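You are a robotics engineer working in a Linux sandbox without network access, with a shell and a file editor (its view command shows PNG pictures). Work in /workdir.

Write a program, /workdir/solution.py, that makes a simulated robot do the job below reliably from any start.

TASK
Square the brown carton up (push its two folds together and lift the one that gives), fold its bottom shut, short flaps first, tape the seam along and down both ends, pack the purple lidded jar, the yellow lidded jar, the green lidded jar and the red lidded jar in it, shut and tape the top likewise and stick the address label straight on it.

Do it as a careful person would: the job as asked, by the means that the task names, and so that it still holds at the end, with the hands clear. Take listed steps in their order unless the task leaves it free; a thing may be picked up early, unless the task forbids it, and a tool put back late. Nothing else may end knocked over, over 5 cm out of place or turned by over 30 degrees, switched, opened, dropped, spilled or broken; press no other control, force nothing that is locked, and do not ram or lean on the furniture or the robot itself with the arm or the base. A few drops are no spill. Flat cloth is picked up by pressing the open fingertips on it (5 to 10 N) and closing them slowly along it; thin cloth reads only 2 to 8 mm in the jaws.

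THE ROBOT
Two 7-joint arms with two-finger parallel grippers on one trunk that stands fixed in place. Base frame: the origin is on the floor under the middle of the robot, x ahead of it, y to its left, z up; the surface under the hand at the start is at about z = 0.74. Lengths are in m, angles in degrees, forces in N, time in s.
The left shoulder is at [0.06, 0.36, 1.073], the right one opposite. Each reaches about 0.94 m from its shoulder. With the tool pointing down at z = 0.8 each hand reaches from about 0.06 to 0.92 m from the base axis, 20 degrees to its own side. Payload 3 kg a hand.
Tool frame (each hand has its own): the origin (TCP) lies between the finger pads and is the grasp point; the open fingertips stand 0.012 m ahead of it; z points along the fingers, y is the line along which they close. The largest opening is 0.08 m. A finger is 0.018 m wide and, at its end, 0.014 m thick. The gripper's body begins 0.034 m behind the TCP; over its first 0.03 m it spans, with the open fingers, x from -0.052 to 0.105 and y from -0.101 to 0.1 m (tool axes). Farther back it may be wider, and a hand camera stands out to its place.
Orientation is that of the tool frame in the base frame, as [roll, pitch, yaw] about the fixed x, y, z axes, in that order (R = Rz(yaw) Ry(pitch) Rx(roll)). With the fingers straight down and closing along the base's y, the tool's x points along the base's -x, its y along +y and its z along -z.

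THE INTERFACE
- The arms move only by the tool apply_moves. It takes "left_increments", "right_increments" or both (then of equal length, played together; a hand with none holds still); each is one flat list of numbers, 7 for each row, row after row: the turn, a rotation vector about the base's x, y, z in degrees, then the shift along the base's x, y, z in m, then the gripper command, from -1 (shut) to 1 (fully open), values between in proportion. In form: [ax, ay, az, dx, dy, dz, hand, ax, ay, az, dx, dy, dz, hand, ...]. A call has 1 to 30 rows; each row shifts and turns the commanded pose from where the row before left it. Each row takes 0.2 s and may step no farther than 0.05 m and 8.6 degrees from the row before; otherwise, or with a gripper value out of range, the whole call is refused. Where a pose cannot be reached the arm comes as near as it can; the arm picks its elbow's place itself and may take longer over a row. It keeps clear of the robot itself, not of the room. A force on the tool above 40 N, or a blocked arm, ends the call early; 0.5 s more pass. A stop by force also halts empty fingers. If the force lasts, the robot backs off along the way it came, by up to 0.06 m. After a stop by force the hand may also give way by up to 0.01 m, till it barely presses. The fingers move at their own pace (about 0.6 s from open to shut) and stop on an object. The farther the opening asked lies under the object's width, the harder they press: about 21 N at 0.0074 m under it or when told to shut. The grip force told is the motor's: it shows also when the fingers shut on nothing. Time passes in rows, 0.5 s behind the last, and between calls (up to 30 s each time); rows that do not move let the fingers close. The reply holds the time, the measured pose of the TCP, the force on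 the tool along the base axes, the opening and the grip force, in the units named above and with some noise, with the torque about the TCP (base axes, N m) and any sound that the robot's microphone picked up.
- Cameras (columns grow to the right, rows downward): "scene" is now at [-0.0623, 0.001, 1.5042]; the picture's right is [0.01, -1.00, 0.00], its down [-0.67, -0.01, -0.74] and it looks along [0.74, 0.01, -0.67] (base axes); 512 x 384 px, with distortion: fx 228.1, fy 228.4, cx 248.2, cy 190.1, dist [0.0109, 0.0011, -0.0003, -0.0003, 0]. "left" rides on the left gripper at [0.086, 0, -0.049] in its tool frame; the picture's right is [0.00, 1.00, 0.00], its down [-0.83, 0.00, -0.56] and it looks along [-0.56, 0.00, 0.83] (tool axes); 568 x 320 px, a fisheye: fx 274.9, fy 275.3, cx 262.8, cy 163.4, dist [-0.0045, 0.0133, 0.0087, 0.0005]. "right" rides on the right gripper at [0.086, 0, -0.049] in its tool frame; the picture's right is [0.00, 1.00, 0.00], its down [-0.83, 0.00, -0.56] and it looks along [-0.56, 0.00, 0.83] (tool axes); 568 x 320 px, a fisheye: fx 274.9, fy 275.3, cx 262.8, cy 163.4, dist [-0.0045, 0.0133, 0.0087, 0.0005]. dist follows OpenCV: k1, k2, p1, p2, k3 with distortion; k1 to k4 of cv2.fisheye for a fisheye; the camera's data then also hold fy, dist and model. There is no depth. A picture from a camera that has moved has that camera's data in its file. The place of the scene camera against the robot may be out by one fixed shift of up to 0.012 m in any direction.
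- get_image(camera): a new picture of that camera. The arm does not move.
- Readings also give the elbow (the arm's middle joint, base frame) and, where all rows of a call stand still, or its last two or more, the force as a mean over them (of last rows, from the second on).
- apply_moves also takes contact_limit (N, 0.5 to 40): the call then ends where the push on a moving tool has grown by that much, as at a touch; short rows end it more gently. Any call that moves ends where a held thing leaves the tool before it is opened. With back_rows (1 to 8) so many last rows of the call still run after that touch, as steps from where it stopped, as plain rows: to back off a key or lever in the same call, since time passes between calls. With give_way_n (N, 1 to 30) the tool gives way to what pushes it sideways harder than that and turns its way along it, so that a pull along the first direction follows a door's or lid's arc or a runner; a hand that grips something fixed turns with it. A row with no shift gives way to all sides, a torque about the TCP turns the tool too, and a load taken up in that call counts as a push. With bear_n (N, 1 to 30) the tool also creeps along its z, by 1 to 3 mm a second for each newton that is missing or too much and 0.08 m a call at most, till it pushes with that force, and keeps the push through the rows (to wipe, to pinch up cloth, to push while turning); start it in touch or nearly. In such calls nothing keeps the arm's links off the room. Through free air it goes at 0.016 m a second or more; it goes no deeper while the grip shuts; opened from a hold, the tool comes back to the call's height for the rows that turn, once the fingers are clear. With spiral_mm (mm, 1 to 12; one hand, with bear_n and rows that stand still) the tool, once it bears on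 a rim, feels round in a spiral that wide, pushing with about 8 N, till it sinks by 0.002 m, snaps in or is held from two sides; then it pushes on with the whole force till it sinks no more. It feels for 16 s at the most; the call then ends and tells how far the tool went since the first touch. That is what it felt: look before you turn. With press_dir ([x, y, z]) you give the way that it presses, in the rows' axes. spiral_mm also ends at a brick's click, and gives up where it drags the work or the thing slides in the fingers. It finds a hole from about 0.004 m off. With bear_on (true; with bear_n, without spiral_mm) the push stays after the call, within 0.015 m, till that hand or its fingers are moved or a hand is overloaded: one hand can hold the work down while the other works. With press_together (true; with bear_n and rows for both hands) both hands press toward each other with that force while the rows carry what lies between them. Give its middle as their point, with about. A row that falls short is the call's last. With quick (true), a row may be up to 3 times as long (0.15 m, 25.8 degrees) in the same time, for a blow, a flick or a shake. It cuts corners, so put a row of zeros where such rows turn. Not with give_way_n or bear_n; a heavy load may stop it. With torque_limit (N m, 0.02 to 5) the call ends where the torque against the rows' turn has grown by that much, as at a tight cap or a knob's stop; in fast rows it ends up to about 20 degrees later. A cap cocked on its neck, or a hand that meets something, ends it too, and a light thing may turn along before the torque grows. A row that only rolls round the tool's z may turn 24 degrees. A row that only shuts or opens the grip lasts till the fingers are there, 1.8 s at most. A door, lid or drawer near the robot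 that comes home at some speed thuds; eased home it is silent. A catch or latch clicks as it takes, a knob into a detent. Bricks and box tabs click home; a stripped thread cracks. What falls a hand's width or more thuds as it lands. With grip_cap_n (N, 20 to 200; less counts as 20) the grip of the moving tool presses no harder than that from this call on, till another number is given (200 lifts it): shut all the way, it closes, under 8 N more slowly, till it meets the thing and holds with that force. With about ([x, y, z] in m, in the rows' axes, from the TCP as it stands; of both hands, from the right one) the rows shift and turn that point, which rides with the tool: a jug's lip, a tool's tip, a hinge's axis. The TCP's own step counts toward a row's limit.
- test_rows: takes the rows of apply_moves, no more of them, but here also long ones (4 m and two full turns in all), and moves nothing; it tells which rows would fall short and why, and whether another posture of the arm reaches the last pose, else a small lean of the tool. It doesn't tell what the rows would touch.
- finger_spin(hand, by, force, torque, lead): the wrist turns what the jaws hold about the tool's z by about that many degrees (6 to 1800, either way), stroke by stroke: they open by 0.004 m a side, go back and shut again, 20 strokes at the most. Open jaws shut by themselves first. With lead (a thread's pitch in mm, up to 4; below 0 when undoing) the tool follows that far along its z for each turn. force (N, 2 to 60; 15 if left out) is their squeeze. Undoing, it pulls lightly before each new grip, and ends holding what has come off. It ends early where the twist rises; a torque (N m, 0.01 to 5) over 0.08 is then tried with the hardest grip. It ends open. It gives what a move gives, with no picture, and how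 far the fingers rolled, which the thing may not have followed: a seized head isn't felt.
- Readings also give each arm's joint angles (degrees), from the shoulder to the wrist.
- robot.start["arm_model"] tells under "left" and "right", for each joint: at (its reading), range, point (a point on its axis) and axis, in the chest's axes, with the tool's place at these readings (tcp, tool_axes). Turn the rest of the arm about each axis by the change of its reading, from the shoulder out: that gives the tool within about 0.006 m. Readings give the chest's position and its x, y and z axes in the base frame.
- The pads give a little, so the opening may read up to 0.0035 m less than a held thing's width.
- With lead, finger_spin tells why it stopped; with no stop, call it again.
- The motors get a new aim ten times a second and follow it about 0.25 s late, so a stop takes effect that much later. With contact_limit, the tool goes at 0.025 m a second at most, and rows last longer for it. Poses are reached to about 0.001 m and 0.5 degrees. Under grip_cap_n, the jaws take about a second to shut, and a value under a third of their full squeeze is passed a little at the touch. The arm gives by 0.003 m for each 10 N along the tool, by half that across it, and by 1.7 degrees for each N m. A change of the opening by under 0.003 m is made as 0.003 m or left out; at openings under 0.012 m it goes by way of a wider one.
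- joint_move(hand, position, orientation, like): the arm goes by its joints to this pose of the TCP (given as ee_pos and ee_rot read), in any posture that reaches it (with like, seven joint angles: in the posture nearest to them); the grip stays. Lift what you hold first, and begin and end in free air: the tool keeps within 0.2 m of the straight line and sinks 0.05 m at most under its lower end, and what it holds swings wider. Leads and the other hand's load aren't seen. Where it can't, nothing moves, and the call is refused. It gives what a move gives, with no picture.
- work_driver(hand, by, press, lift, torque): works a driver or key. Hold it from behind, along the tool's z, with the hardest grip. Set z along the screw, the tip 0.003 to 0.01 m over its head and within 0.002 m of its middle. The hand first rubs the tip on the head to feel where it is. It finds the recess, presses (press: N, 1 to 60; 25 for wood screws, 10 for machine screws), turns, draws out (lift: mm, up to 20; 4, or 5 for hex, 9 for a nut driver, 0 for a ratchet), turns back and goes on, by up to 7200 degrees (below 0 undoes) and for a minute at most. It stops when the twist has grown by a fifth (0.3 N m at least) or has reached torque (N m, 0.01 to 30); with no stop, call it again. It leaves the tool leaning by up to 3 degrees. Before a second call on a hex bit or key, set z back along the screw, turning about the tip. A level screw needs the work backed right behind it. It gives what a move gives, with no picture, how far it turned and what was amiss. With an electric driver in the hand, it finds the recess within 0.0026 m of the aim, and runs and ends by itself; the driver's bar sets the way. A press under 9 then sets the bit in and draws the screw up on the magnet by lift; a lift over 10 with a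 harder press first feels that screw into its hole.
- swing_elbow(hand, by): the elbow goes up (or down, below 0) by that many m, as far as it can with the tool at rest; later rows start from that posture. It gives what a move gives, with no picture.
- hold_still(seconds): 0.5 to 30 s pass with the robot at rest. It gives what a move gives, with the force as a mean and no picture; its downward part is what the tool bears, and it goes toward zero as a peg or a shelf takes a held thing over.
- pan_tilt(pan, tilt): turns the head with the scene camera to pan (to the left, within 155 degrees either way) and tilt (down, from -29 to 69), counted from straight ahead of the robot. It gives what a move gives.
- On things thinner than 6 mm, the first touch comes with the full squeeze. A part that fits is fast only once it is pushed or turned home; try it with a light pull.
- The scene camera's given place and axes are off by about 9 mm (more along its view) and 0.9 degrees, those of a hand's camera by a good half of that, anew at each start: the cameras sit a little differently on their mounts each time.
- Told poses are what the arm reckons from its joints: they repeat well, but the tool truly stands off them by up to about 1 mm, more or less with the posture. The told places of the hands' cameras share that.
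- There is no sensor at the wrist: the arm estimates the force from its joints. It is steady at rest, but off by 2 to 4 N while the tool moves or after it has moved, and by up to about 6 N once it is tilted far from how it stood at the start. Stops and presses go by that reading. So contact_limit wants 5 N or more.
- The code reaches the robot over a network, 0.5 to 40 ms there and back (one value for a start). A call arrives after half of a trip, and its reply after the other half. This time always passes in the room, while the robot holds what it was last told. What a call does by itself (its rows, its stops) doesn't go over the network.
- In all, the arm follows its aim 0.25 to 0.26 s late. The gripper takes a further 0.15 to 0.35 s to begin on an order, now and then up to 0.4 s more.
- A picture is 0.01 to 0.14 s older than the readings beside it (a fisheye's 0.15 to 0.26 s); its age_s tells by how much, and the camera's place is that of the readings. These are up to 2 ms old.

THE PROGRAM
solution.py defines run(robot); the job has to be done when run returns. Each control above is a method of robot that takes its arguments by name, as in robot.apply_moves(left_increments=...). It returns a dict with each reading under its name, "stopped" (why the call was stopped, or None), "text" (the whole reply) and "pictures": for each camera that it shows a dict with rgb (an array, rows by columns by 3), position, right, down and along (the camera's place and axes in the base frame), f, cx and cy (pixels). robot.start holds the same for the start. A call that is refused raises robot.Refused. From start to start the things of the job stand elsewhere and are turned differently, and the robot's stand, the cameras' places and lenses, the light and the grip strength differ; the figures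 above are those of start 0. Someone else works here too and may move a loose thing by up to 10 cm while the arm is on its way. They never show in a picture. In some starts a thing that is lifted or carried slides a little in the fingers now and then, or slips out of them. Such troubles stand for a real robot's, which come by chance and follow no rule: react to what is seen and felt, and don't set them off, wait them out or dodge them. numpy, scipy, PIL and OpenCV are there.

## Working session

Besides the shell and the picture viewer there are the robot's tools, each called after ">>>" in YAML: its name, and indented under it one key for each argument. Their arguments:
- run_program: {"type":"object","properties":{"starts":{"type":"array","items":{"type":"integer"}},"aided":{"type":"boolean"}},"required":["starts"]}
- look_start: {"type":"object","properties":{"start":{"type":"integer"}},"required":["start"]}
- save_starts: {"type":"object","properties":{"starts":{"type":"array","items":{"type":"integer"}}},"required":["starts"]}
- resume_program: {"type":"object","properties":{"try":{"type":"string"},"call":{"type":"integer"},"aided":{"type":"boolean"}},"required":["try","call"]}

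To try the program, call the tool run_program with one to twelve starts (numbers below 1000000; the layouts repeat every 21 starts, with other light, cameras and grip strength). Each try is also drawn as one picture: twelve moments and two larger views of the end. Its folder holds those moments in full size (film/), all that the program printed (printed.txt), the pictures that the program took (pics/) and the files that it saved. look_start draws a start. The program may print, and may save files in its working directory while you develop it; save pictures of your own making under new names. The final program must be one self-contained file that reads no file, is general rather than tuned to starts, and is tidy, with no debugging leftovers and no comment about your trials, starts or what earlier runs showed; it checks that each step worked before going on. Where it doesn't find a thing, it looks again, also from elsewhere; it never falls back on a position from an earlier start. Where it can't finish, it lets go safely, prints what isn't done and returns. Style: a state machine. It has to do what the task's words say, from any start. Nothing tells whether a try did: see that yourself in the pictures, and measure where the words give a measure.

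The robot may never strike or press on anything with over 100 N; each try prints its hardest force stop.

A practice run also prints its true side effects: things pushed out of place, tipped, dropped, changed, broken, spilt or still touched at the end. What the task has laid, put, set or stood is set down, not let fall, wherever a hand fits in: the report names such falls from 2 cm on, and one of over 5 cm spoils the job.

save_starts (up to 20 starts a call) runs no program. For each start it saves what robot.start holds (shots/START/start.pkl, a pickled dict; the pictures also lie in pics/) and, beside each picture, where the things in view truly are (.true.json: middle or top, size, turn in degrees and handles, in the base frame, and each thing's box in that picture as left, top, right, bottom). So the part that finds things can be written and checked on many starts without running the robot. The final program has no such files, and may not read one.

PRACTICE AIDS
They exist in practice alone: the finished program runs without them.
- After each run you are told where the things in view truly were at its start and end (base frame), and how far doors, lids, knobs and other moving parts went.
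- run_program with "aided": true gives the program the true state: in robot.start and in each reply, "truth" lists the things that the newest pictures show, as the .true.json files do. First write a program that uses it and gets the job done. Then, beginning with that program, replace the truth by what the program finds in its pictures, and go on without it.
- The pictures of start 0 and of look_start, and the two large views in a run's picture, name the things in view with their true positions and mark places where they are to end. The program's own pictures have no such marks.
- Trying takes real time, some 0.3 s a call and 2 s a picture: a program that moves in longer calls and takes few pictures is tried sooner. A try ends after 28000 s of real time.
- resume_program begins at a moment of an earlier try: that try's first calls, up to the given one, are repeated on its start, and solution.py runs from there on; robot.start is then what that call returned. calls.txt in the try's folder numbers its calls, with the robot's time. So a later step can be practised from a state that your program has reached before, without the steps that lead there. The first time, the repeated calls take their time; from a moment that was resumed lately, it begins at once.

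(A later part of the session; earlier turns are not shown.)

```bash
cd /workdir; cat src/a_base.py
```

```text
"""Erects a flat carton, tapes its bottom, packs four jars, tapes its top and labels it."""
import math

import cv2
import numpy as np
from scipy.optimize import least_squares
from scipy.spatial.transform import Rotation

# ---------------------------------------------------------------- geometry

X, Y, Z = np.eye(3)
HANDS = ("left", "right")
SIDE = {"left": 1, "right": -1}
OPEN, SHUT = 1.0, -1.0

TABLE = 0.74            # height of the table top
TIP = 0.012             # the fingertips stand this far ahead of the TCP
FINGER_HALF = 0.009     # half the width of a finger
FINGER_THICK = 0.014


def vec(*values):
    return np.array(values, float)


def unit(v):
    return np.asarray(v, float) / np.linalg.norm(v)


def sind(angle):
    return math.sin(math.radians(angle))


def cosd(angle):
    return math.cos(math.radians(angle))


def rot(axis, angle):
    return Rotation.from_rotvec(unit(axis) * math.radians(angle)).as_matrix()


def heading(angle):
    return vec(cosd(angle), sind(angle), 0)


def level(point, z):
    return vec(point[0], point[1], z)


def frame(z, x):
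    """Tool orientation with the fingers along z and the camera toward x."""
    z = unit(z)
    x = unit(x - z * np.dot(x, z))
    return np.column_stack([x, np.cross(z, x), z])


def leaning(outward, lean):
    """Fingers down, with the hand leaning to the side that its camera is on."""
    return frame(-Z * cosd(lean) - outward * sind(lean), outward)


def opening(gap):
    """The gripper command for a gap between the fingers."""
    return gap / 0.04 - 1


DOWN = frame(-Z, -X)


class Setback(Exception):
    """A step did not have its effect."""


# ---------------------------------------------------------------- arms


class Arms:
    """Moves the hands through waypoints (position, orientation, grip); None keeps a value."""

    def __init__(self, robot):
        self.robot = robot
        self.reading = dict(robot.start)
        self.aim = {h: self.pose(h) for h in HANDS}
        self.grip = {h: float(np.clip(opening(self.gap(h)), SHUT, OPEN)) for h in HANDS}
        self.sounds = []

    def pose(self, hand):
        turn = Rotation.from_euler("xyz", self.reading[hand + "_ee_rot"], degrees=True)
        return vec(*self.reading[hand + "_ee_pos"]), turn.as_matrix()

    def force(self, hand):
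        return vec(*self.reading[hand + "_wrist_force"])

    def torque(self, hand):
        return vec(*self.reading[hand + "_wrist_torque"])

    def gap(self, hand):
        return self.reading[hand + "_finger_gap"]

    def call(self, control, **arguments):
        reply = getattr(self.robot, control)(**arguments)
        self.reading.update(reply)
        self.sounds += [line for line in reply["text"].splitlines() if line.startswith("heard")]
        return reply

    def heard(self, sound):
        return any(sound in line for line in self.sounds)

    def wait(self, seconds):
        self.call("hold_still", seconds=seconds)

    def go(self, left=None, right=None, step=0.04, turn=7.0, **options):
        """Returns True if the hands got through, False if a contact stopped them."""
        paths = {h: [w] if isinstance(w, tuple) else w for h, w in zip(HANDS, (left, right)) if w}
        rows, ends = self._rows(paths, step, turn)
        count = len(next(iter(rows.values())))
        for first in range(0, count, 30):
            part = {h + "_increments": np.ravel(rows[h][first:first + 30]).tolist() for h in rows}
            reply = self.call("apply_moves", **part, **options)
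            short = [h for h in rows for line in reply["text"].splitlines()
                     if line.startswith(h) and "reach" in line]
            for h in rows:
                self.grip[h] = rows[h][min(first + 30, count) - 1][6]
            if reply["stopped"] or short:
                for h in rows:
                    self.aim[h] = self.pose(h)
                if reply["stopped"] and "contact_limit" in options:
                    return False
                raise Setback(reply["stopped"] or f"the {short[0]} hand fell short of its aim")
        for h in rows:
            self.aim[h] = ends[h][:2]
        return True

    def _rows(self, paths, step, turn):
        rows = {h: [] for h in paths}
        now = {h: (*self.aim[h], self.grip[h]) for h in paths}
        for i in range(max(map(len, paths.values()))):
            legs, count = {}, 1
            for h, path in paths.items():
                given = (path[i] if i < len(path) else ()) + (None,) * 3
                goal = tuple(old if new is None else new for old, new in zip(now[h], given))
                shift = goal[0] - now[h][0]
                spin = Rotation.from_matrix(goal[1] @ now[h][1].T).as_rotvec(degrees=True)
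                count = max(count, math.ceil(np.linalg.norm(shift) / step - 1e-6),
                            math.ceil(np.linalg.norm(spin) / turn - 1e-6))
                legs[h], now[h] = (spin, shift), goal
            for h, (spin, shift) in legs.items():
                rows[h] += [[*(spin / count), *(shift / count), float(now[h][2])]] * count
        return rows, now

    def move(self, hand, path, **options):
        return self.go(**{hand: path}, **options)

    def both(self, path_of, **options):
        return self.go(**{h: path_of(h) for h in HANDS}, **options)

    def shifted(self, hand, by):
        return (self.aim[hand][0] + by,)

    def set_grip(self, hand, grip):
        self.move(hand, [(None, None, grip)] * 4)

    def swing(self, hand, position, orientation, like):
        """Goes by the joints, into the posture nearest to `like`."""
        angles = Rotation.from_matrix(orientation).as_euler("xyz", degrees=True)
        reply = self.call("joint_move", hand=hand, position=position.tolist(),
                          orientation=angles.tolist(), like=list(like))
        self.aim[hand] = self.pose(hand) if reply["stopped"] else (position, orientation)
        if reply["stopped"]:
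            raise Setback(reply["stopped"])


# ---------------------------------------------------------------- the things

CARD = 0.0036           # thickness of the board
HALF_LENGTH = 0.0968    # from the carton's middle to a short flap's hinge
HALF_WIDTH = 0.0718     # from the carton's middle to a long flap's hinge
WALL = 0.101
FLAP = 0.07
LONG_FLAP = {"left": "left", "right": "right"}      # the flaps that each hand works
SHORT_FLAP = {"left": "near", "right": "far"}


class Flat:
    """The carton on its side; the middle of its lowest long wall is at `middle`."""

    def __init__(self, middle, yaw, angle=2.0):
        self.middle, self.yaw, self.angle = level(middle, 0), yaw, angle
        self.turn = rot(Z, yaw)

    def at(self, x, y, z):
        """x runs along the tube from the bottom flaps to the top flaps, y toward the left fold."""
        return self.middle + self.turn @ vec(x, y, z)


class Carton:
    """The standing carton: u runs along its seam, away from the robot, and v to the left of it."""

    def __init__(self, middle, yaw, upright, skew=0.0, flaps=None):
        self.yaw, self.upright, self.skew = yaw, upright, skew
        self.lid = level(middle, TABLE + WALL + CARD + (0 if upright else 0.0687))
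        self.u, self.v = heading(yaw), heading(yaw + 90)
        self.flaps = dict(flaps or {"left": 0.0, "right": 0.0, "near": 0.0, "far": 0.0})

    def at(self, u, v, z):
        """A point measured from the middle of the shut upper face."""
        return self.lid + u * self.u + v * self.v + z * Z

    def hinge(self, flap):
        """The middle of an upper flap's hinge, and the way outward from its wall."""
        outward = {"left": self.v, "right": -self.v, "far": self.u, "near": -self.u}[flap]
        if flap in ("left", "right"):
            return self.lid + HALF_WIDTH * outward - CARD / 2 * Z, outward
        return self.lid + HALF_LENGTH * outward - 1.5 * CARD * Z, outward

    def on_flap(self, flap, angle, radius, face, lean, clear=0.0):
        """Fingertip on the outer (+1) or inner (-1) face of a flap; angles count inward from upright."""
        hinge, outward = self.hinge(flap)
        along = cosd(angle) * Z - sind(angle) * outward
        normal = cosd(angle) * outward + sind(angle) * Z
        tool = leaning(outward, lean)
        return hinge + radius * along + face * (0.011 + clear) * normal - 0.003 * tool[:, 2], tool

    def at_rim(self, flap, angle, lap, lean, clear=0.0):
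        """The finger's side against the free edge of a splayed flap, its tip `lap` below that edge."""
        hinge, outward = self.hinge(flap)
        tool = leaning(outward, lean)
        rim = hinge + FLAP * (cosd(angle) * Z - sind(angle) * outward)
        return rim + (FINGER_HALF + 0.0015 + clear) * tool[:, 0] + (lap - TIP) * tool[:, 2], tool


GUN_HOLD = vec(-0.048, -0.017, -0.003)      # points of the tape gun, from its middle, as it lies
GUN_ROLLER = vec(0.141, -0.050, 0.0)
ROLLER_RADIUS = 0.0125
JAR_RADIUS, JAR_HEIGHT = 0.026, 0.064
JARS = ("purple", "yellow", "green", "red")
LABEL_LENGTH, LABEL_WIDTH = 0.114, 0.076
```

```bash
cd /workdir; cat src/c_job.py
```

```text
# ---------------------------------------------------------------- the job

WORK_YAW = -17.0        # the seam's heading: both ends of it are then in reach of the tape gun
WORK_Y = -0.08
WORK_INSET = 0.10       # from the table's front edge to the standing carton's middle
OVERHEAD = 1.05         # the TCP clears all things at this height
GUN_DROOP = 16.0        # the gun sags in the fingers by this angle when it is lifted

PINCH_POSTURE = (65, 54, -7, 116, -118, 80, 84)
CLASP_POSTURE = {"left": (10, 52, 12, 86, 61, 62, -130), "right": (-11, 33, 21, 121, 90, 43, -148)}
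PLAIN_POSTURE = {"left": (-20, 15, 0, 110, 0, 55, -20), "right": (10, 15, 0, 110, 0, 55, 10)}


class Job:
    def __init__(self, robot):
        self.arms = Arms(robot)
        self.eyes = Eyes(self.arms)
        self.state = "survey"
        self.edge = self.flat = self.carton = None
        self.gun = self.label = self.gun_hold = None
        self.jars, self.packed = {}, []

    def work(self):
        while self.state != "done":
            self.state = self.step()

    def step(self):
        return getattr(self, self.state)()

    # ---- looking

    def survey(self):
        self.arms.both(lambda h: (vec(0.58, SIDE[h] * 0.2 - 0.03, OVERHEAD), DOWN, OPEN))
        self.edge = self.eyes.table_edge()
        self.flat = self.eyes.flat()
        return "draw_near"

    def hover(self):
        """Raises both hands beside the standing carton, their cameras toward it, and finds it."""
        carton, arms = self.carton, self.arms
        height = carton.lid[2] + 0.14
        arms.both(lambda h: (level(arms.aim[h][0], max(height, arms.aim[h][0][2])),))
        arms.both(lambda h: (carton.at(-0.03, SIDE[h] * 0.09, 0.14), leaning(SIDE[h] * carton.v, 5), OPEN))
        self.carton = self.eyes.carton(carton)
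        return self.carton

    # ---- squaring up

    def draw_near(self):
        """Slides the flat carton square to the table's edge, till its bottom flaps overhang it."""
        arms = self.arms
        goal = Flat(vec(self.edge + 0.06, 0, 0), 0.0)
        for _ in range(4):
            flat = self.flat
            if np.linalg.norm(flat.middle - goal.middle) < 0.012 and abs(flat.yaw) < 4:
                return "square_up"
            spot = (-0.01, -0.085)
            arms.go(right=[(flat.at(*spot, 0.85), flat.turn @ DOWN, OPEN), (flat.at(*spot, 0.775),)])
            arms.go(right=(flat.at(*spot, 0.758),), step=0.005)
            arms.go(right=(goal.at(*spot, 0.758), DOWN), step=0.015, turn=3)
            arms.go(right=[(goal.at(*spot, 0.8),), (goal.at(-0.06, -0.2, 0.95),)],
                    left=[(), (goal.at(-0.06, 0.08, 0.95), DOWN)])
            self.flat = self.eyes.flat(goal)
        raise Setback("the flat carton does not follow the fingers")

    def square_up(self):
        """Pushes the two folds together and lifts the right one, which gives."""
        arms, flat = self.arms, self.flat

        def left_tip(lean, squeeze):
            tool = flat.turn @ rot(X, -lean) @ DOWN
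            return flat.at(0, 0.1237 - squeeze, TABLE - 0.0002) - tool @ vec(0, FINGER_THICK, TIP), tool

        def right_tip(angle, squeeze):
            height = TABLE + TIP + 0.0005 + 0.14 * (sind(angle) - 0.035)
            return flat.at(0, -0.109 - 0.14 * cosd(angle) + squeeze, height), flat.turn @ DOWN

        arms.go(left=(flat.at(0, 0.125, 0.8), flat.turn @ DOWN, SHUT),
                right=(flat.at(0, -0.265, 0.8), flat.turn @ DOWN, SHUT))
        arms.go(left=(flat.at(0, 0.12, 0.762),), right=(flat.at(0, -0.26, 0.762),), step=0.02)
        arms.go(left=(flat.at(0, 0.12, 0.7515),), right=(flat.at(0, -0.26, 0.7525),), step=0.004)
        squeeze = 0.0
        for _ in range(12):
            arms.go(left=left_tip(0, squeeze), right=right_tip(2, squeeze), step=0.004)
            push = (arms.force("left") - arms.force("right")) @ flat.turn[:, 1] / 2
            if push > 26:
                break
            squeeze += min(0.005, (29 - push) / 4000)
        for angle, lean, share in ((6, 0, 1), (12, 0, 1), (20, 0, 0.8), (30, 12, 0.5), (42, 19, 0.4), (55, 24, 0.35)):
            arms.go(left=left_tip(lean, squeeze * share), right=right_tip(angle, squeeze * share), step=0.005, turn=2)
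        arms.wait(3)
        arms.go(right=[right_tip(angle, 0) for angle in (50, 40, 30, 22)], step=0.01)
        arms.go(left=arms.shifted("left", flat.turn @ vec(0, 0.02, 0.01)),
                right=arms.shifted("right", flat.turn @ vec(0, -0.03, 0)))
        arms.go(left=(flat.at(-0.12, 0.12, 0.92), DOWN), right=(flat.at(-0.1, -0.28, 0.92), DOWN))
        self.flat = self.eyes.flat(flat)
        if self.flat.angle < 14:
            raise Setback("the carton has stayed flat")
        return "crease"

    def crease(self):
        """Holds the carton by its lowest flap and bends its walls past square, so that they stay square."""
        arms, flat = self.arms, self.flat
        tool = flat.turn @ frame(X, Y)
        pinch = flat.at(-0.1055, -0.015, TABLE + CARD / 2)
        back = -flat.turn[:, 0]
        arms.go(left=(vec(0.45, 0.1, 0.92), DOWN, opening(0.016)))
        arms.swing("left", pinch + 0.06 * back + 0.03 * Z, tool, PINCH_POSTURE)
        arms.go(left=(pinch + 0.04 * back,))
        arms.go(left=(pinch,), step=0.015)
        arms.set_grip("left", SHUT)

        def on_wall(angle):
            if angle < 90:
                return (flat.at(-0.02, -0.112 - 0.14 * cosd(angle), 0.754 + max(0.0, 0.14 * sind(angle) - 0.025)),)
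            return (flat.at(-0.02, -0.110 - 0.11 * cosd(angle), 0.754 + 0.11 * sind(angle) + (angle - 90) / 20000),)

        arms.go(right=[(flat.at(-0.02, -0.27, 0.85), flat.turn @ DOWN, SHUT), (flat.at(-0.02, -0.26, 0.775),)])
        arms.go(right=[on_wall(angle) for angle in (20, 30, 42, 55, 70, 85, 100, 112, 125, 132)], step=0.015)
        arms.wait(25)
        arms.go(right=[on_wall(angle) for angle in (120, 100, 80, 70)] + [(vec(0.55, -0.44, 1.0), DOWN)], step=0.03)
        return "upend"

    def upend(self):
        """Stands the carton, bottom up, on the work spot."""
        arms, flat = self.arms, self.flat
        pinch, tool = arms.aim["left"]
        ahead, across = flat.turn[:, 0], flat.turn[:, 1]
        arms.go(left=[(pinch + 0.06 * sind(a) * ahead + (0.04 + 0.226 * sind(a)) * Z, rot(across, a) @ tool)
                      for a in range(0, 91, 15)])
        carton = Carton(vec(self.edge + WORK_INSET, WORK_Y, 0), WORK_YAW, upright=False)
        tool = frame(-Z, -carton.u)
        arms.go(left=(carton.at(0.015, -HALF_WIDTH, 0.072), tool))
        arms.go(left=(carton.at(0.015, -HALF_WIDTH, 0.0572),), step=0.005)
        arms.set_grip("left", opening(0.028))
        self.carton = carton
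        self.hover()
        return "splay"

    # ---- flaps

    def press_flaps(self, flaps, angles, radius, face, lean, grip, clear=0.0, step=0.015):
        leans = lean if isinstance(lean, dict) else dict.fromkeys(HANDS, lean)
        self.arms.both(lambda h: [self.carton.on_flap(flaps[h], a, radius, face, leans[h], clear) + (grip,)
                                  for a in angles], step=step)

    def over_flaps(self, flaps, angle, radius, face, lean, grip, clear):
        """Brings both hands over their flaps and lowers them beside these."""
        arms, height = self.arms, self.carton.lid[2] + 0.11
        leans = lean if isinstance(lean, dict) else dict.fromkeys(HANDS, lean)
        goal = {h: self.carton.on_flap(flaps[h], angle, radius, face, leans[h], clear) for h in HANDS}
        arms.both(lambda h: (level(goal[h][0], height), goal[h][1], grip))
        arms.both(lambda h: goal[h], step=0.02)

    def splay(self):
        """Bends the long flaps outward, out of the way of the short ones."""
        self.over_flaps(LONG_FLAP, 0, 0.055, -1, 20, SHUT, 0.005)
        for angle, lean in ((-20, 15), (-45, 5), (-70, 0), (-90, 0)):
            self.press_flaps(LONG_FLAP, (angle + 10, angle), 0.052, -1, lean, SHUT)
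        self.arms.wait(8)
        self.press_flaps(LONG_FLAP, (-70, -45), 0.052, -1, 0, SHUT, step=0.02)
        self.hover()
        return "splay_short" if self.carton.upright else "fold_short"

    def fold_short(self):
        lean, grip = {"left": 20, "right": 8}, opening(0.06)
        self.over_flaps(SHORT_FLAP, 0, 0.057, 1, lean, grip, 0.012)
        for angles, radius in (((10, 20, 33), 0.052), ((45, 58, 70), 0.05), ((82,), 0.048), ((92, 100), 0.045)):
            self.press_flaps(SHORT_FLAP, angles, radius, 1, lean, grip, step=0.01)
        self.arms.wait(8)
        self.press_flaps(SHORT_FLAP, (75, 50), 0.05, 1, lean, grip, step=0.02)
        self.hover()
        return "fold_long"

    def catch(self, flap):
        """The path on which a finger comes from outside under a splayed flap and raises it."""
        return [self.carton.at_rim(flap, angle, lap, 8)
                for angle, lap in ((-66, 0.034), (-55, 0.031), (-42, 0.027), (-30, 0.023), (-15, 0.018))]

    def fold_one(self, hand, most_lean):
        arms, carton, flap = self.arms, self.carton, LONG_FLAP[hand]
        start, tool = carton.at_rim(flap, -66, 0.034, 8, 0.012)
        arms.move(hand, (level(start, carton.lid[2] + 0.08), tool, SHUT))
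        arms.move(hand, (start,), step=0.02)
        arms.move(hand, self.catch(flap), step=0.01)
        for angle, radius, share in ((0, 0.055, 0.35), (24, 0.05, 0.6), (36, 0.05, 0.72), (50, 0.048, 0.86),
                                     (65, 0.046, 1), (80, 0.045, 1), (90, 0.045, 1)):
            arms.move(hand, carton.on_flap(flap, angle, radius, 1, share * most_lean), step=0.008)

    def fold_long(self):
        """One hand holds both short flaps down while the other folds a long one onto them."""
        arms, carton = self.arms, self.carton
        tool = leaning(-carton.v, 3)
        arms.go(left=(carton.at(0, 0.16, 0.12),), right=(carton.at(0, -0.052, 0.08), tool, OPEN))
        arms.go(right=(carton.at(0, -0.052, 0.001),), step=0.008)
        self.fold_one("left", 35)
        arms.go(right=(carton.at(0, -0.072, 0.07),))
        self.fold_one("right", 30)
        arms.wait(10)
        self.press_flaps(LONG_FLAP, (70, 50), 0.045, 1, 30, SHUT, step=0.02)
        self.hover()
        return "hold_shut"

    # ---- taping

    def press_down(self, hand, force, most):
        """Lowers a hand that is about to touch till it bears down with that force."""
        arms = self.arms
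        rest, depth = arms.force(hand)[2], 0.0
        while depth < most:
            missing = force - (arms.force(hand)[2] - rest)
            if missing < 2:
                return
            stride = min(0.008, missing / 1800)
            depth += stride
            arms.move(hand, arms.shifted(hand, -stride * Z), step=0.004)
        raise Setback("nothing is under the hand")

    def hold_shut(self):
        arms, carton = self.arms, self.carton
        tool = leaning(-carton.u, 20)
        arms.go(left=[(carton.at(-0.06, 0.05, 0.12), None, opening(0.05)), (carton.at(-0.06, 0, 0.07), tool)],
                right=[(carton.at(-0.03, -0.25, 0.14),), (level(vec(0.6, -0.42, 0), 1.0), DOWN)])
        arms.go(left=(carton.at(-0.06, 0, 0.02),), step=0.01)
        self.press_down("left", 20, 0.03)
        return "take_gun"

    def take_gun(self):
        arms = self.arms
        middle, yaw = self.gun = self.eyes.gun(self.gun)
        hold = level(middle, TABLE + 0.029) + rot(Z, yaw) @ GUN_HOLD
        tool = rot(Z, yaw) @ rot(Y, -GUN_DROOP) @ DOWN
        self.gun_hold = (hold, tool)
        arms.go(right=(hold + 0.08 * Z, tool, opening(0.05)))
        arms.go(right=(hold,), step=0.015)
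        arms.set_grip("right", SHUT)
        arms.go(right=(hold + 0.25 * Z,), step=0.02)
        return "tape"

    def roller_at(self, u, z, tilt):
        """The tool's pose that has the gun's roller there on the seam, its handle tilted toward +u."""
        carton = self.carton
        gun = frame(-carton.v, -(Z * cosd(tilt) + carton.u * sind(tilt)))
        return carton.at(u, 0, z) + gun @ (GUN_HOLD - GUN_ROLLER), gun @ rot(Y, -GUN_DROOP) @ DOWN

    def tape(self):
        """Tapes up the far wall, along the seam and down the near wall, and cuts the tape there."""
        arms, carton, at = self.arms, self.carton, self.roller_at
        wall = HALF_LENGTH + CARD / 2 + ROLLER_RADIUS

        def roll(*places, step=0.005):
            for place in places:
                arms.go(right=at(*place), step=step, turn=3)

        arms.go(right=(vec(0.65, -0.32, 1.12), at(0, 0, 25)[1]))
        arms.go(right=[at(wall + 0.02, 0.04, 22), at(wall + 0.012, -0.055, 22)], step=0.03)
        roll((wall + 0.002, -0.055, 22), (wall - 0.004, -0.055, 22), (wall - 0.008, -0.055, 22), step=0.003)
        roll((wall - 0.008, -0.03, 22), (wall - 0.008, -0.004, 24), (wall - 0.009, 0.006, 25), (wall - 0.012, 0.014, 25),
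             (0.088, 0.014, 25), (0.088, 0.007, 25), (0.05, 0.007, 25), (0.02, 0.007, 25))
        self.eyes.look("left", "right", "scene")
        tool = leaning(carton.v, 40)
        rim = carton.at(0.02, 0.055, 0) - tool @ vec(FINGER_HALF, 0, TIP)
        arms.go(left=arms.shifted("left", 0.02 * Z), step=0.01)
        arms.go(left=[arms.shifted("left", 0.06 * Z), (carton.at(-0.08, 0.12, 0.1), rot(Z, -45) @ arms.aim["left"][1]),
                      (rim + 0.05 * Z + 0.04 * carton.v, tool), (rim + 0.008 * Z,)])
        self.press_down("left", 22, 0.035)
        roll((-0.02, 0.008, 12), (-0.06, 0.009, -3), (-0.094, 0.009, -18), (-0.104, 0.008, -35), (-0.109, 0.002, -48),
             (-wall + 0.005, -0.006, -52), (-wall + 0.005, -0.03, -52), (-wall + 0.005, -0.065, -52), step=0.006)
        self.eyes.look("left", "right", "scene")
        arms.sounds.clear()
        for tilt, depth in ((-46, 0.005), (-40, 0.004), (-35, 0.002), (-30, 0.0), (-25, -0.002), (-20, -0.004)):
            roll((-wall + depth, -0.065, tilt))
            if arms.heard("snap"):
                break
        roll((-wall - 0.04, -0.065, tilt), step=0.01)
        arms.go(right=at(-wall - 0.04, 0.05, -25))
        arms.go(left=arms.shifted("left", 0.02 * Z), step=0.01)
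        arms.go(left=(carton.at(0, 0.16, 0.14), leaning(carton.v, 10)))
        self.eyes.look("left", "right", "scene")
        return "return_gun"

    def return_gun(self):
        arms = self.arms
        hold, tool = self.gun_hold
        arms.go(right=(vec(0.6, -0.32, 1.12), self.roller_at(0, 0, 15)[1]))
        arms.go(right=(hold + 0.25 * Z, tool))
        arms.go(right=(hold + 0.03 * Z,))
        arms.go(right=(hold,), step=0.006)
        arms.set_grip("right", opening(0.05))
        arms.go(right=[(hold + 0.08 * Z,), (vec(0.6, -0.38, 1.0), DOWN)])
        self.eyes.gun(self.gun)
        self.hover()
        return "fetch_label" if self.carton.upright else "turn_over"

    # ---- turning over

    def turn_over(self):
        """Clasps the long walls between both hands and rolls the carton onto its bottom."""
        arms, carton = self.arms, self.carton

        def clasp(height, yaw, roll, pitch, slack):
            """Both hands' poses; their fingertips grip only while they meet the wall nearly square."""
            across, poses = heading(yaw + 90), {}
            reach = HALF_WIDTH + CARD / 2 + TIP * cosd(pitch) + FINGER_HALF * abs(sind(pitch)) + slack
            for hand in HANDS:
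                outward = SIDE[hand] * across
                tool = rot(across, roll) @ frame(-outward * cosd(pitch) - Z * sind(pitch), -Z)
                poses[hand] = (level(carton.lid, height) + reach * outward, tool)
            return poses

        def through(*stages, **options):
            arms.both(lambda h: [clasp(*stage)[h] for stage in stages], **options)

        yaw, low, high, squeeze = carton.yaw, 0.846, 0.93, -0.006
        rest = TABLE + carton.lid[2] - low
        for hand in HANDS:
            arms.move(hand, (carton.at(-0.03, SIDE[hand] * 0.2, 0.14), leaning(-carton.u, 0), OPEN))
            arms.swing(hand, *clasp(0.97, yaw, 0, 30, 0.08)[hand], CLASP_POSTURE[hand])
        through((high, yaw, 0, 20, 0.03), (low, yaw, 0, 11, 0.012))
        through((low, yaw, 0, 11, squeeze), step=0.004)
        through((low + 0.02, yaw, 0, 11, squeeze), step=0.006)
        through(*[(high, yaw * (1 - part), 0, 8, squeeze) for part in (0, 0.25, 0.5, 0.75, 1)], step=0.015, turn=3)
        self.eyes.look("left")
        through(*[(high, 0, roll, 8 - 16 * roll / 180, squeeze) for roll in range(5, 181, 5)], turn=5.1)
        self.eyes.look("left", "scene")
        through((rest + 0.015, 0, 180, -11, squeeze), step=0.015)
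        through((rest, 0, 180, -11, squeeze), step=0.004)
        through((rest, 0, 180, -11, 0.006), step=0.004)
        self.eyes.look("left", "scene")
        through((rest, 0, 180, -35, 0.006), (rest, 0, 180, -35, -0.003), step=0.004)
        through(*[(rest, WORK_YAW * part / 6, 180, -35, -0.003) for part in range(1, 7)], turn=3)
        through((rest, WORK_YAW, 180, -35, 0.015), step=0.005)
        through((rest + 0.03, WORK_YAW, 180, -35, 0.05), (rest + 0.16, WORK_YAW, 180, -35, 0.1))
        self.carton = carton = Carton(carton.lid, WORK_YAW, upright=True)
        for hand in HANDS:
            arms.swing(hand, carton.at(-0.03, SIDE[hand] * 0.2, 0.17), leaning(-carton.u, 0), PLAIN_POSTURE[hand])
        self.hover()
        return "splay"
```

```bash
cd /workdir; cat src/dev.py; cat tools/build.py; cat exp/tl.py exp/ends.py exp/t3.py; cat tools/tlog.sh tools/log.sh tools/views.py
```

```text
# ================================================================ DEV HARNESS (never in the final program)
import sys, pickle, base64, builtins, inspect, json, time


def log(*a):
    with open('log.txt', 'a') as f:
        builtins.print(*a, file=f)


def r1(a, n=1):
    return [round(float(x), n) for x in a]


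HAND_BOXES = dict(body=((-0.032, -0.1, -0.105), (0.032, 0.1, -0.034)), box=((-0.052, -0.035, -0.10), (-0.03, 0.035, -0.034)),
                  stalk=((0.03, -0.02, -0.075), (0.105, 0.02, -0.034)), wrist=((-0.045, -0.045, -0.27), (0.045, 0.045, -0.10)))


def box_points(lo, hi):
    g = [np.linspace(a, b, max(2, int((b - a) / 0.02) + 1)) for a, b in zip(lo, hi)]
    return np.array(np.meshgrid(*g)).reshape(3, -1).T


HAND_PTS = {k: box_points(*b) for k, b in HAND_BOXES.items()}


def box_dist(P, lo, hi):
    return np.linalg.norm(np.maximum(0, np.maximum(np.array(lo) - P, P - np.array(hi))), axis=1).min()


def clearances(before, kw, things):
    worst = {}
    poses = {}
    n = 1
    for h in HANDS:
        p, R = vec(*before[h + '_ee_pos']), Rotation.from_euler('xyz', before[h + '_ee_rot'], degrees=True).as_matrix()
        poses[h] = [(p, R)]
        for row in np.reshape(kw.get(h + '_increments', []), (-1, 7)):
            p, R = p + row[3:6], Rotation.from_rotvec(row[:3], degrees=True).as_matrix() @ R
            poses[h].append((p, R))
        n = max(n, len(poses[h]))
    obst = {'table': (vec(0.95, 0, 0.72), np.eye(3), vec(0.4, 0.7, 0.02)), 'leaflet': (vec(1.0, 0, 0.85), np.eye(3), vec(0.04, 0.25, 0.12))}
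    for name, t in things.items():
        if 'jar' in name or 'label' in name or 'gun' in name:
            if t['centre'][2] < 0.82 and t.get('size'):
                obst[name.split()[0] if 'jar' in name else name.split()[-1]] = (vec(*t['centre']), rot(Z, t['yaw']), vec(*t['size']) / 2)
    for i in range(n):
        P = {h: poses[h][min(i, len(poses[h]) - 1)] for h in HANDS}
        for h in HANDS:
            if len(poses[h]) == 1:
                continue
            o = HANDS[1 - HANDS.index(h)]
            for part, pts in HAND_PTS.items():
                W = pts @ P[h][1].T + P[h][0]
                L = (W - P[o][0]) @ P[o][1]
                for other, b in HAND_BOXES.items():
                    k = 'hands'
                    d = box_dist(L, *b)
                    if d < worst.get(k, (9,))[0]:
                        worst[k] = (d, f'{h[0]}.{part}-{other}')
                for k, (c, R, half) in obst.items():
                    d = box_dist((W - c) @ R, -half, half)
                    if d < worst.get(k, (9,))[0]:
                        worst[k] = (d, f'{h[0]}.{part}')
    return ' '.join(f'[{k} {w} {d * 1000:.0f}]' for k, (d, w) in worst.items() if d < (0.02 if k == 'hands' else 0.012) and not (k == 'gun' and w[0] == 'r'))


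class Proxy:
    """counts and logs the calls; keeps the truth"""

    def __init__(s, robot, first):
        s.r, s.n, s.start, s.Refused = robot, first, robot.start, robot.Refused
        s.things = {t['name']: t for t in robot.start.get('truth') or []}
        s.fresh = set()
        s.job = None

    def __getattr__(s, name):
        def f(**kw):
            where = [f'{x.function}:{x.lineno}' for x in inspect.stack(0)[1:8]
                     if x.function not in ('call', 'go', 'move', 'both', 'f', 'run', 'set_grip', 'swing', 'wait', 'shoot', 'work')][:1]
            s.n += 1
            near = clearances(s.job.arms.reading, kw, s.things) if name == 'apply_moves' else ''
            try:
                r = getattr(s.r, name)(**kw)
            except s.r.Refused as e:
                log(s.n, name, where, 'REFUSED', e)
                raise
            for t in r.get('truth') or []:
                s.things[t['name']] = t
                s.fresh.add(t['name'])
            if name == 'get_image':
                p = dict(r['pictures'][kw['camera']])
                rec = dict(n=s.n, cam=kw['camera'], pic=p, truth=r.get('truth'), where=where, state=s.job and s.job.state,
                           reading={k: v for k, v in s.job.arms.reading.items() if k not in ('pictures', 'truth', 'text', 'arm_model')})
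                rec['pic']['rgb'] = cv2.imencode('.png', np.ascontiguousarray(p['rgb']))[1].tobytes()
                if KEEP:
                    pickle.dump(rec, open(f'view_{s.n:04d}.pkl', 'wb'))
                return r
            hs = [h for h in HANDS if h + '_increments' in kw or kw.get('hand') == h] or HANDS
            line = f"{s.n} t{r['time']:.0f} {where[0] if where else name}"
            for h in hs:
                line += (f" |{h[0].upper()} {r1(1000 * vec(*r[h + '_ee_pos']), None)} F{r1(r[h + '_wrist_force'])} g{r[h + '_finger_gap'] * 1000:.1f}")
                q = r[h + '_joint angles']
                m = np.minimum(np.array(q) - [-164, -99, -164, 6, -164, -33, -209], np.array([164, 99, 164, 174, 164, 179, 119]) - q)
                if VERBOSE or m.min() < 12:
                    line += f" q{r1(q, None)}"
                tq = vec(*r[h + '_wrist_torque'])
                if np.abs(tq).max() > 0.5:
                    line += f" T{r1(tq, 2)}"
            line = line.replace(', ', ',')
            for l in r['text'].splitlines():
                if l.startswith('heard') or 'reach' in l:
                    line += ' >> ' + l[:150]
            if r['stopped']:
                line += ' STOP ' + str(r['stopped'])
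            log(line + (' NEAR ' + near if near else ''))
            return r
        return f


def abbreviate(P, names):
    c = P.things.get('brown carton', {})
    s = f"c={c.get('centre')} yaw={c.get('yaw')} tilt={c.get('tilt')} "
    s += ' '.join(''.join(w[0] if w != 'back' else 'k' for w in n.split()[2:]) + '=' + str(round(t['now']))
                  for n, t in sorted(P.things.items()) if 'now' in t and 'carton' in n and n in names)
    return s


class TruthEyes:
    def __init__(s, arms):
        s.arms = arms

    def look(s, *cams):
        P = s.arms.robot
        P.fresh = set()
        for c in cams:
            s.arms.call('get_image', camera=c)
        return P.things

    def need(s, names, *cams):
        T = s.look(*cams)
        miss = [n for n in names if n not in s.arms.robot.fresh]
        if miss:
            fresh = s.arms.robot.fresh
            s.look('scene')
            s.arms.robot.fresh |= fresh
            miss = [n for n in names if n not in s.arms.robot.fresh]
            if miss:
                log('   stale', miss)
        return T

    def table_edge(s):
        return 0.55

    def flat(s, guess=None):
        T = s.need(['brown carton'], 'left', 'right')
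        log('   FLAT', abbreviate(s.arms.robot, s.arms.robot.fresh))
        c = T['brown carton']
        return Flat(c['centre'], c['yaw'] + 90, 180 - T['brown carton back wall']['now'])

    def carton(s, guess):
        walls = ['brown carton', 'brown carton back wall', 'brown carton left wall', 'brown carton right wall']
        T = s.need(walls, 'left', 'right')
        f, k, l, r = (vec(*T[n]['centre']) for n in walls)
        mid = (f + k + l + r) / 4
        u = unit(level(r - l, 0)); u *= np.sign(u @ guess.u)
        w = unit(level(k - f, 0)); w *= np.sign(w @ guess.v)
        yaw = math.degrees(math.atan2(u[1], u[0]))
        skew = math.degrees(math.atan2(w[1], w[0])) - 90 - yaw
        c = Carton(mid, yaw, guess.upright, skew)
        for name, p in zip(('front', 'back', 'left', 'right'), (f, k, l, r)):
            key = ('left' if (p - mid) @ c.v > 0 else 'right') if name in ('front', 'back') else ('far' if (p - mid) @ c.u > 0 else 'near')
            c.flaps[key] = T.get(f"brown carton {name} {'top' if guess.upright else 'bottom'} flap", {}).get('now', 0)
        log(f"   CARTON {r1(mid * 1000)} yaw {yaw:.1f} skew {skew:.1f} tilt {T['brown carton']['tilt']}", {k: round(v) for k, v in c.flaps.items()})
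        return c

    def thing(s, name, cam):
        t = s.need([name], cam)[name]
        log('   SEEN', name, t['centre'], t['yaw'], t['tilt'])
        return vec(*t['centre']), t['yaw']

    def gun(s, guess=None):
        return s.thing('red tape gun', 'right')

    def jar(s, colour, guess=None):
        return s.thing(colour + ' lidded jar', 'left')[0]

    def label(s, guess=None):
        p, yaw = s.thing('address label', 'right')
        return p, yaw + 90


def snapshot(job):
    A = job.arms
    keep = {k: v for k, v in job.__dict__.items() if k not in ('arms', 'eyes', 'step')}
    eyes = {k: v for k, v in job.eyes.__dict__.items() if k not in ('arms', 'real')}
    def plain(v):
        if isinstance(v, (Flat, Carton)):
            return ('__obj__', type(v).__name__, v.__dict__)
        return v
    pickle.dump(dict(n=A.robot.n, job={k: plain(v) for k, v in keep.items()}, eyes={k: plain(v) for k, v in eyes.items()},
                     aim=A.aim, grip=A.grip, things=A.robot.things), open(f'snap_{A.robot.n:04d}_{job.state}.pkl', 'wb'))


def restore(job, S):
    def rich(v):
        if isinstance(v, tuple) and len(v) == 3 and isinstance(v[0], str) and v[0] == '__obj__':
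            o = object.__new__(globals()[v[1]]); o.__dict__.update(v[2]); return o
        return v
    job.__dict__.update({k: rich(v) for k, v in S['job'].items()})
    job.eyes.__dict__.update({k: rich(v) for k, v in S['eyes'].items()})
    job.arms.aim, job.arms.grip = S['aim'], S['grip']
    job.arms.robot.things = {**S['things'], **job.arms.robot.things}


class Halt(BaseException):
    pass


def run(robot):
    S = pickle.loads(base64.b64decode(SNAP)) if SNAP else None
    P = Proxy(robot, S['n'] if S else 0)
    job = Job(P)
    P.job = job
    if EYES:
        job.eyes = globals()[EYES](job.arms)
    if S:
        restore(job, S)
    if BEGIN:
        job.state = BEGIN
    step = job.step
    def stepped():
        log(f'== {job.state} (after call {P.n})')
        snapshot(job)
        if job.state == UNTIL:
            raise Halt
        try:
            return step()
        except Setback as e:
            log('SETBACK', job.state, e)
            if STRICT:
                job.arms.call('get_image', camera='left'); job.arms.call('get_image', camera='right'); job.arms.call('get_image', camera='scene')
                raise Halt
            raise
    job.step = stepped
    try:
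        job.work()
    except Halt:
        pass
    except Exception:
        import traceback
        log(traceback.format_exc())
#!/usr/bin/env python3
"""build.py [final] [from=RUN:STATE[:k]] [until=STATE] [begin=STATE] [eyes=TruthEyes] [v=1] [strict=0] [keep=0] [x=extra.py]"""
import sys,glob,base64,os
os.chdir('/workdir')
o=dict(a.split('=',1) if '=' in a else (a,'1') for a in sys.argv[1:])
src=''.join(open(f).read() for f in sorted(glob.glob('src/[a-z]_*.py')))
if 'final' not in o:
    snap=''
    if 'from' in o:
        r,st,*k=o['from'].split(':'); d=glob.glob(f'runs/{int(r):03d}_*')[0]
        fs=sorted(glob.glob(f'{d}/**/snap_*_{st}.pkl',recursive=True)); f=fs[int(k[0]) if k else 0]
        snap=base64.b64encode(open(f,'rb').read()).decode(); print('resume',os.path.basename(d),'call',int(os.path.basename(f).split('_')[1]))
    src+=open('src/dev.py').read()
    for x in o.get('x','').split(','):
        if x: src+='\n'+open(x).read()
    src+=f"\nSNAP={snap!r}\nUNTIL={o.get('until')!r}\nBEGIN={o.get('begin')!r}\nEYES={o.get('eyes','TruthEyes')!r}\nVERBOSE={int(o.get('v',0))}\nSTRICT={int(o.get('strict',1))}\nKEEP={int(o.get('keep',1))}\n"
open('solution.py','w').write(src)
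compile(src,'solution.py','exec')
F0=[np.zeros(3),0.0]
def gq(self,tag):
    a=self.arms; c=self.carton; f=a.force('right')-F0[0]; t=a.torque('right')
    e=(a.pose('right')[0]-a.aim['right'][0])*1000
    log(f"      {tag} Fu {f@c.u:.1f} Fv {f@c.v:.1f} Fz {f[2]:.1f} Tv {t@c.v-F0[1]:.2f} Tz {t[2]:.2f} gap {a.gap('right')*1000:.1f} err {e@c.u:.1f} {e[2]:.1f} {' '.join(a.sounds)}")
    h=list(a.sounds); a.sounds.clear(); return ' '.join(h)
def roll(self,u,z,a,step=0.005,turn=3):
    self.arms.go(right=[self.roller_at(u/1000,z/1000,a),(),(),()], step=step, turn=turn); return gq(self,(u,z,a))
def zero(self):
    self.arms.wait(1.5); F0[0]=self.arms.force('right'); F0[1]=self.arms.torque('right')@self.carton.v
def ends(self):
    c=self.carton
    self.arms.go(left=(c.at(-0.14,0.03,0.1),leaning(-c.u,10)),right=(c.at(0.13,-0.03,0.1),leaning(c.u,0)))
    self.eyes.look('left','right')
    self.hover()
_t=Job.turn_over
def turn_over(self):
    ends(self); return _t(self)
Job.turn_over=turn_over
def tape(self):
    arms, carton, at = self.arms, self.carton, self.roller_at
    arms.go(right=(vec(0.65, -0.32, 1.12), at(0, 0, 15)[1]))
    arms.go(right=[at(0.07,0.04,0),at(0.08,0.04,-40),at(0.08,0.04,-80)])
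    for a in (-80,-68,-56,-44,-30):
        roll(self,80,19,a,0.02,7); zero(self)
        r=''
        for z in (14,12,10,8,6):
            r+=roll(self,80,z,a)
            if self.arms.force('right')[2]-F0[0][2]>3.5: break
        r+=roll(self,50,z,a)
        if 'rip' in r: break
        roll(self,50,19,a)
    self.eyes.look('left')
    raise Halt
Job.tape=tape
#!/bin/bash
/workdir/tools/log.sh 220 | grep -v "roll:.*g[0-9.]*\( T\[.*\]\)\?\( >> heard.*\)\?$"
#!/bin/bash
R=$(ls -d /workdir/runs/* | tail -1); echo $R $(date +%T); cat $(find $R -name log.txt) | cut -c1-${1:-260}
#!/usr/bin/env python3
"""views.py run cols scale n1 n2 ... : montage of kept views (call numbers), hand views turned so that up is up"""
import sys,glob,pickle,cv2,numpy as np
d=glob.glob(f'/workdir/runs/{int(sys.argv[1]):03d}_*')[0]; cols=int(sys.argv[2]); sc=float(sys.argv[3]); ims=[]
for n in sys.argv[4:]:
    n,*crop=n.split(':')
    r=pickle.load(open(f'{d}/view_{int(n):04d}.pkl','rb')); im=cv2.imdecode(np.frombuffer(r['pic']['rgb'],np.uint8),1)[...,::-1].copy()
    if r['pic']['down'][2]>0: im=im[::-1,::-1].copy()
    if crop:
        x,y,w,h=map(int,crop[0].split(',')); im=im[y:y+h,x:x+w]
    im=cv2.resize(im,None,fx=sc,fy=sc,interpolation=cv2.INTER_CUBIC if sc>1 else cv2.INTER_AREA)
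    cv2.putText(im,f"{n} {r['cam']}",(3,12),0,0.45,(0,255,255),1); ims.append(im)
H=max(i.shape[0] for i in ims);W=max(i.shape[1] for i in ims)
ims=[cv2.copyMakeBorder(i,0,H-i.shape[0],0,W-i.shape[1],0) for i in ims]
while len(ims)%cols: ims.append(ims[0]*0)
cv2.imwrite('/workdir/tmp/a.png',np.vstack([np.hstack(ims[i:i+cols]) for i in range(0,len(ims),cols)]))
```

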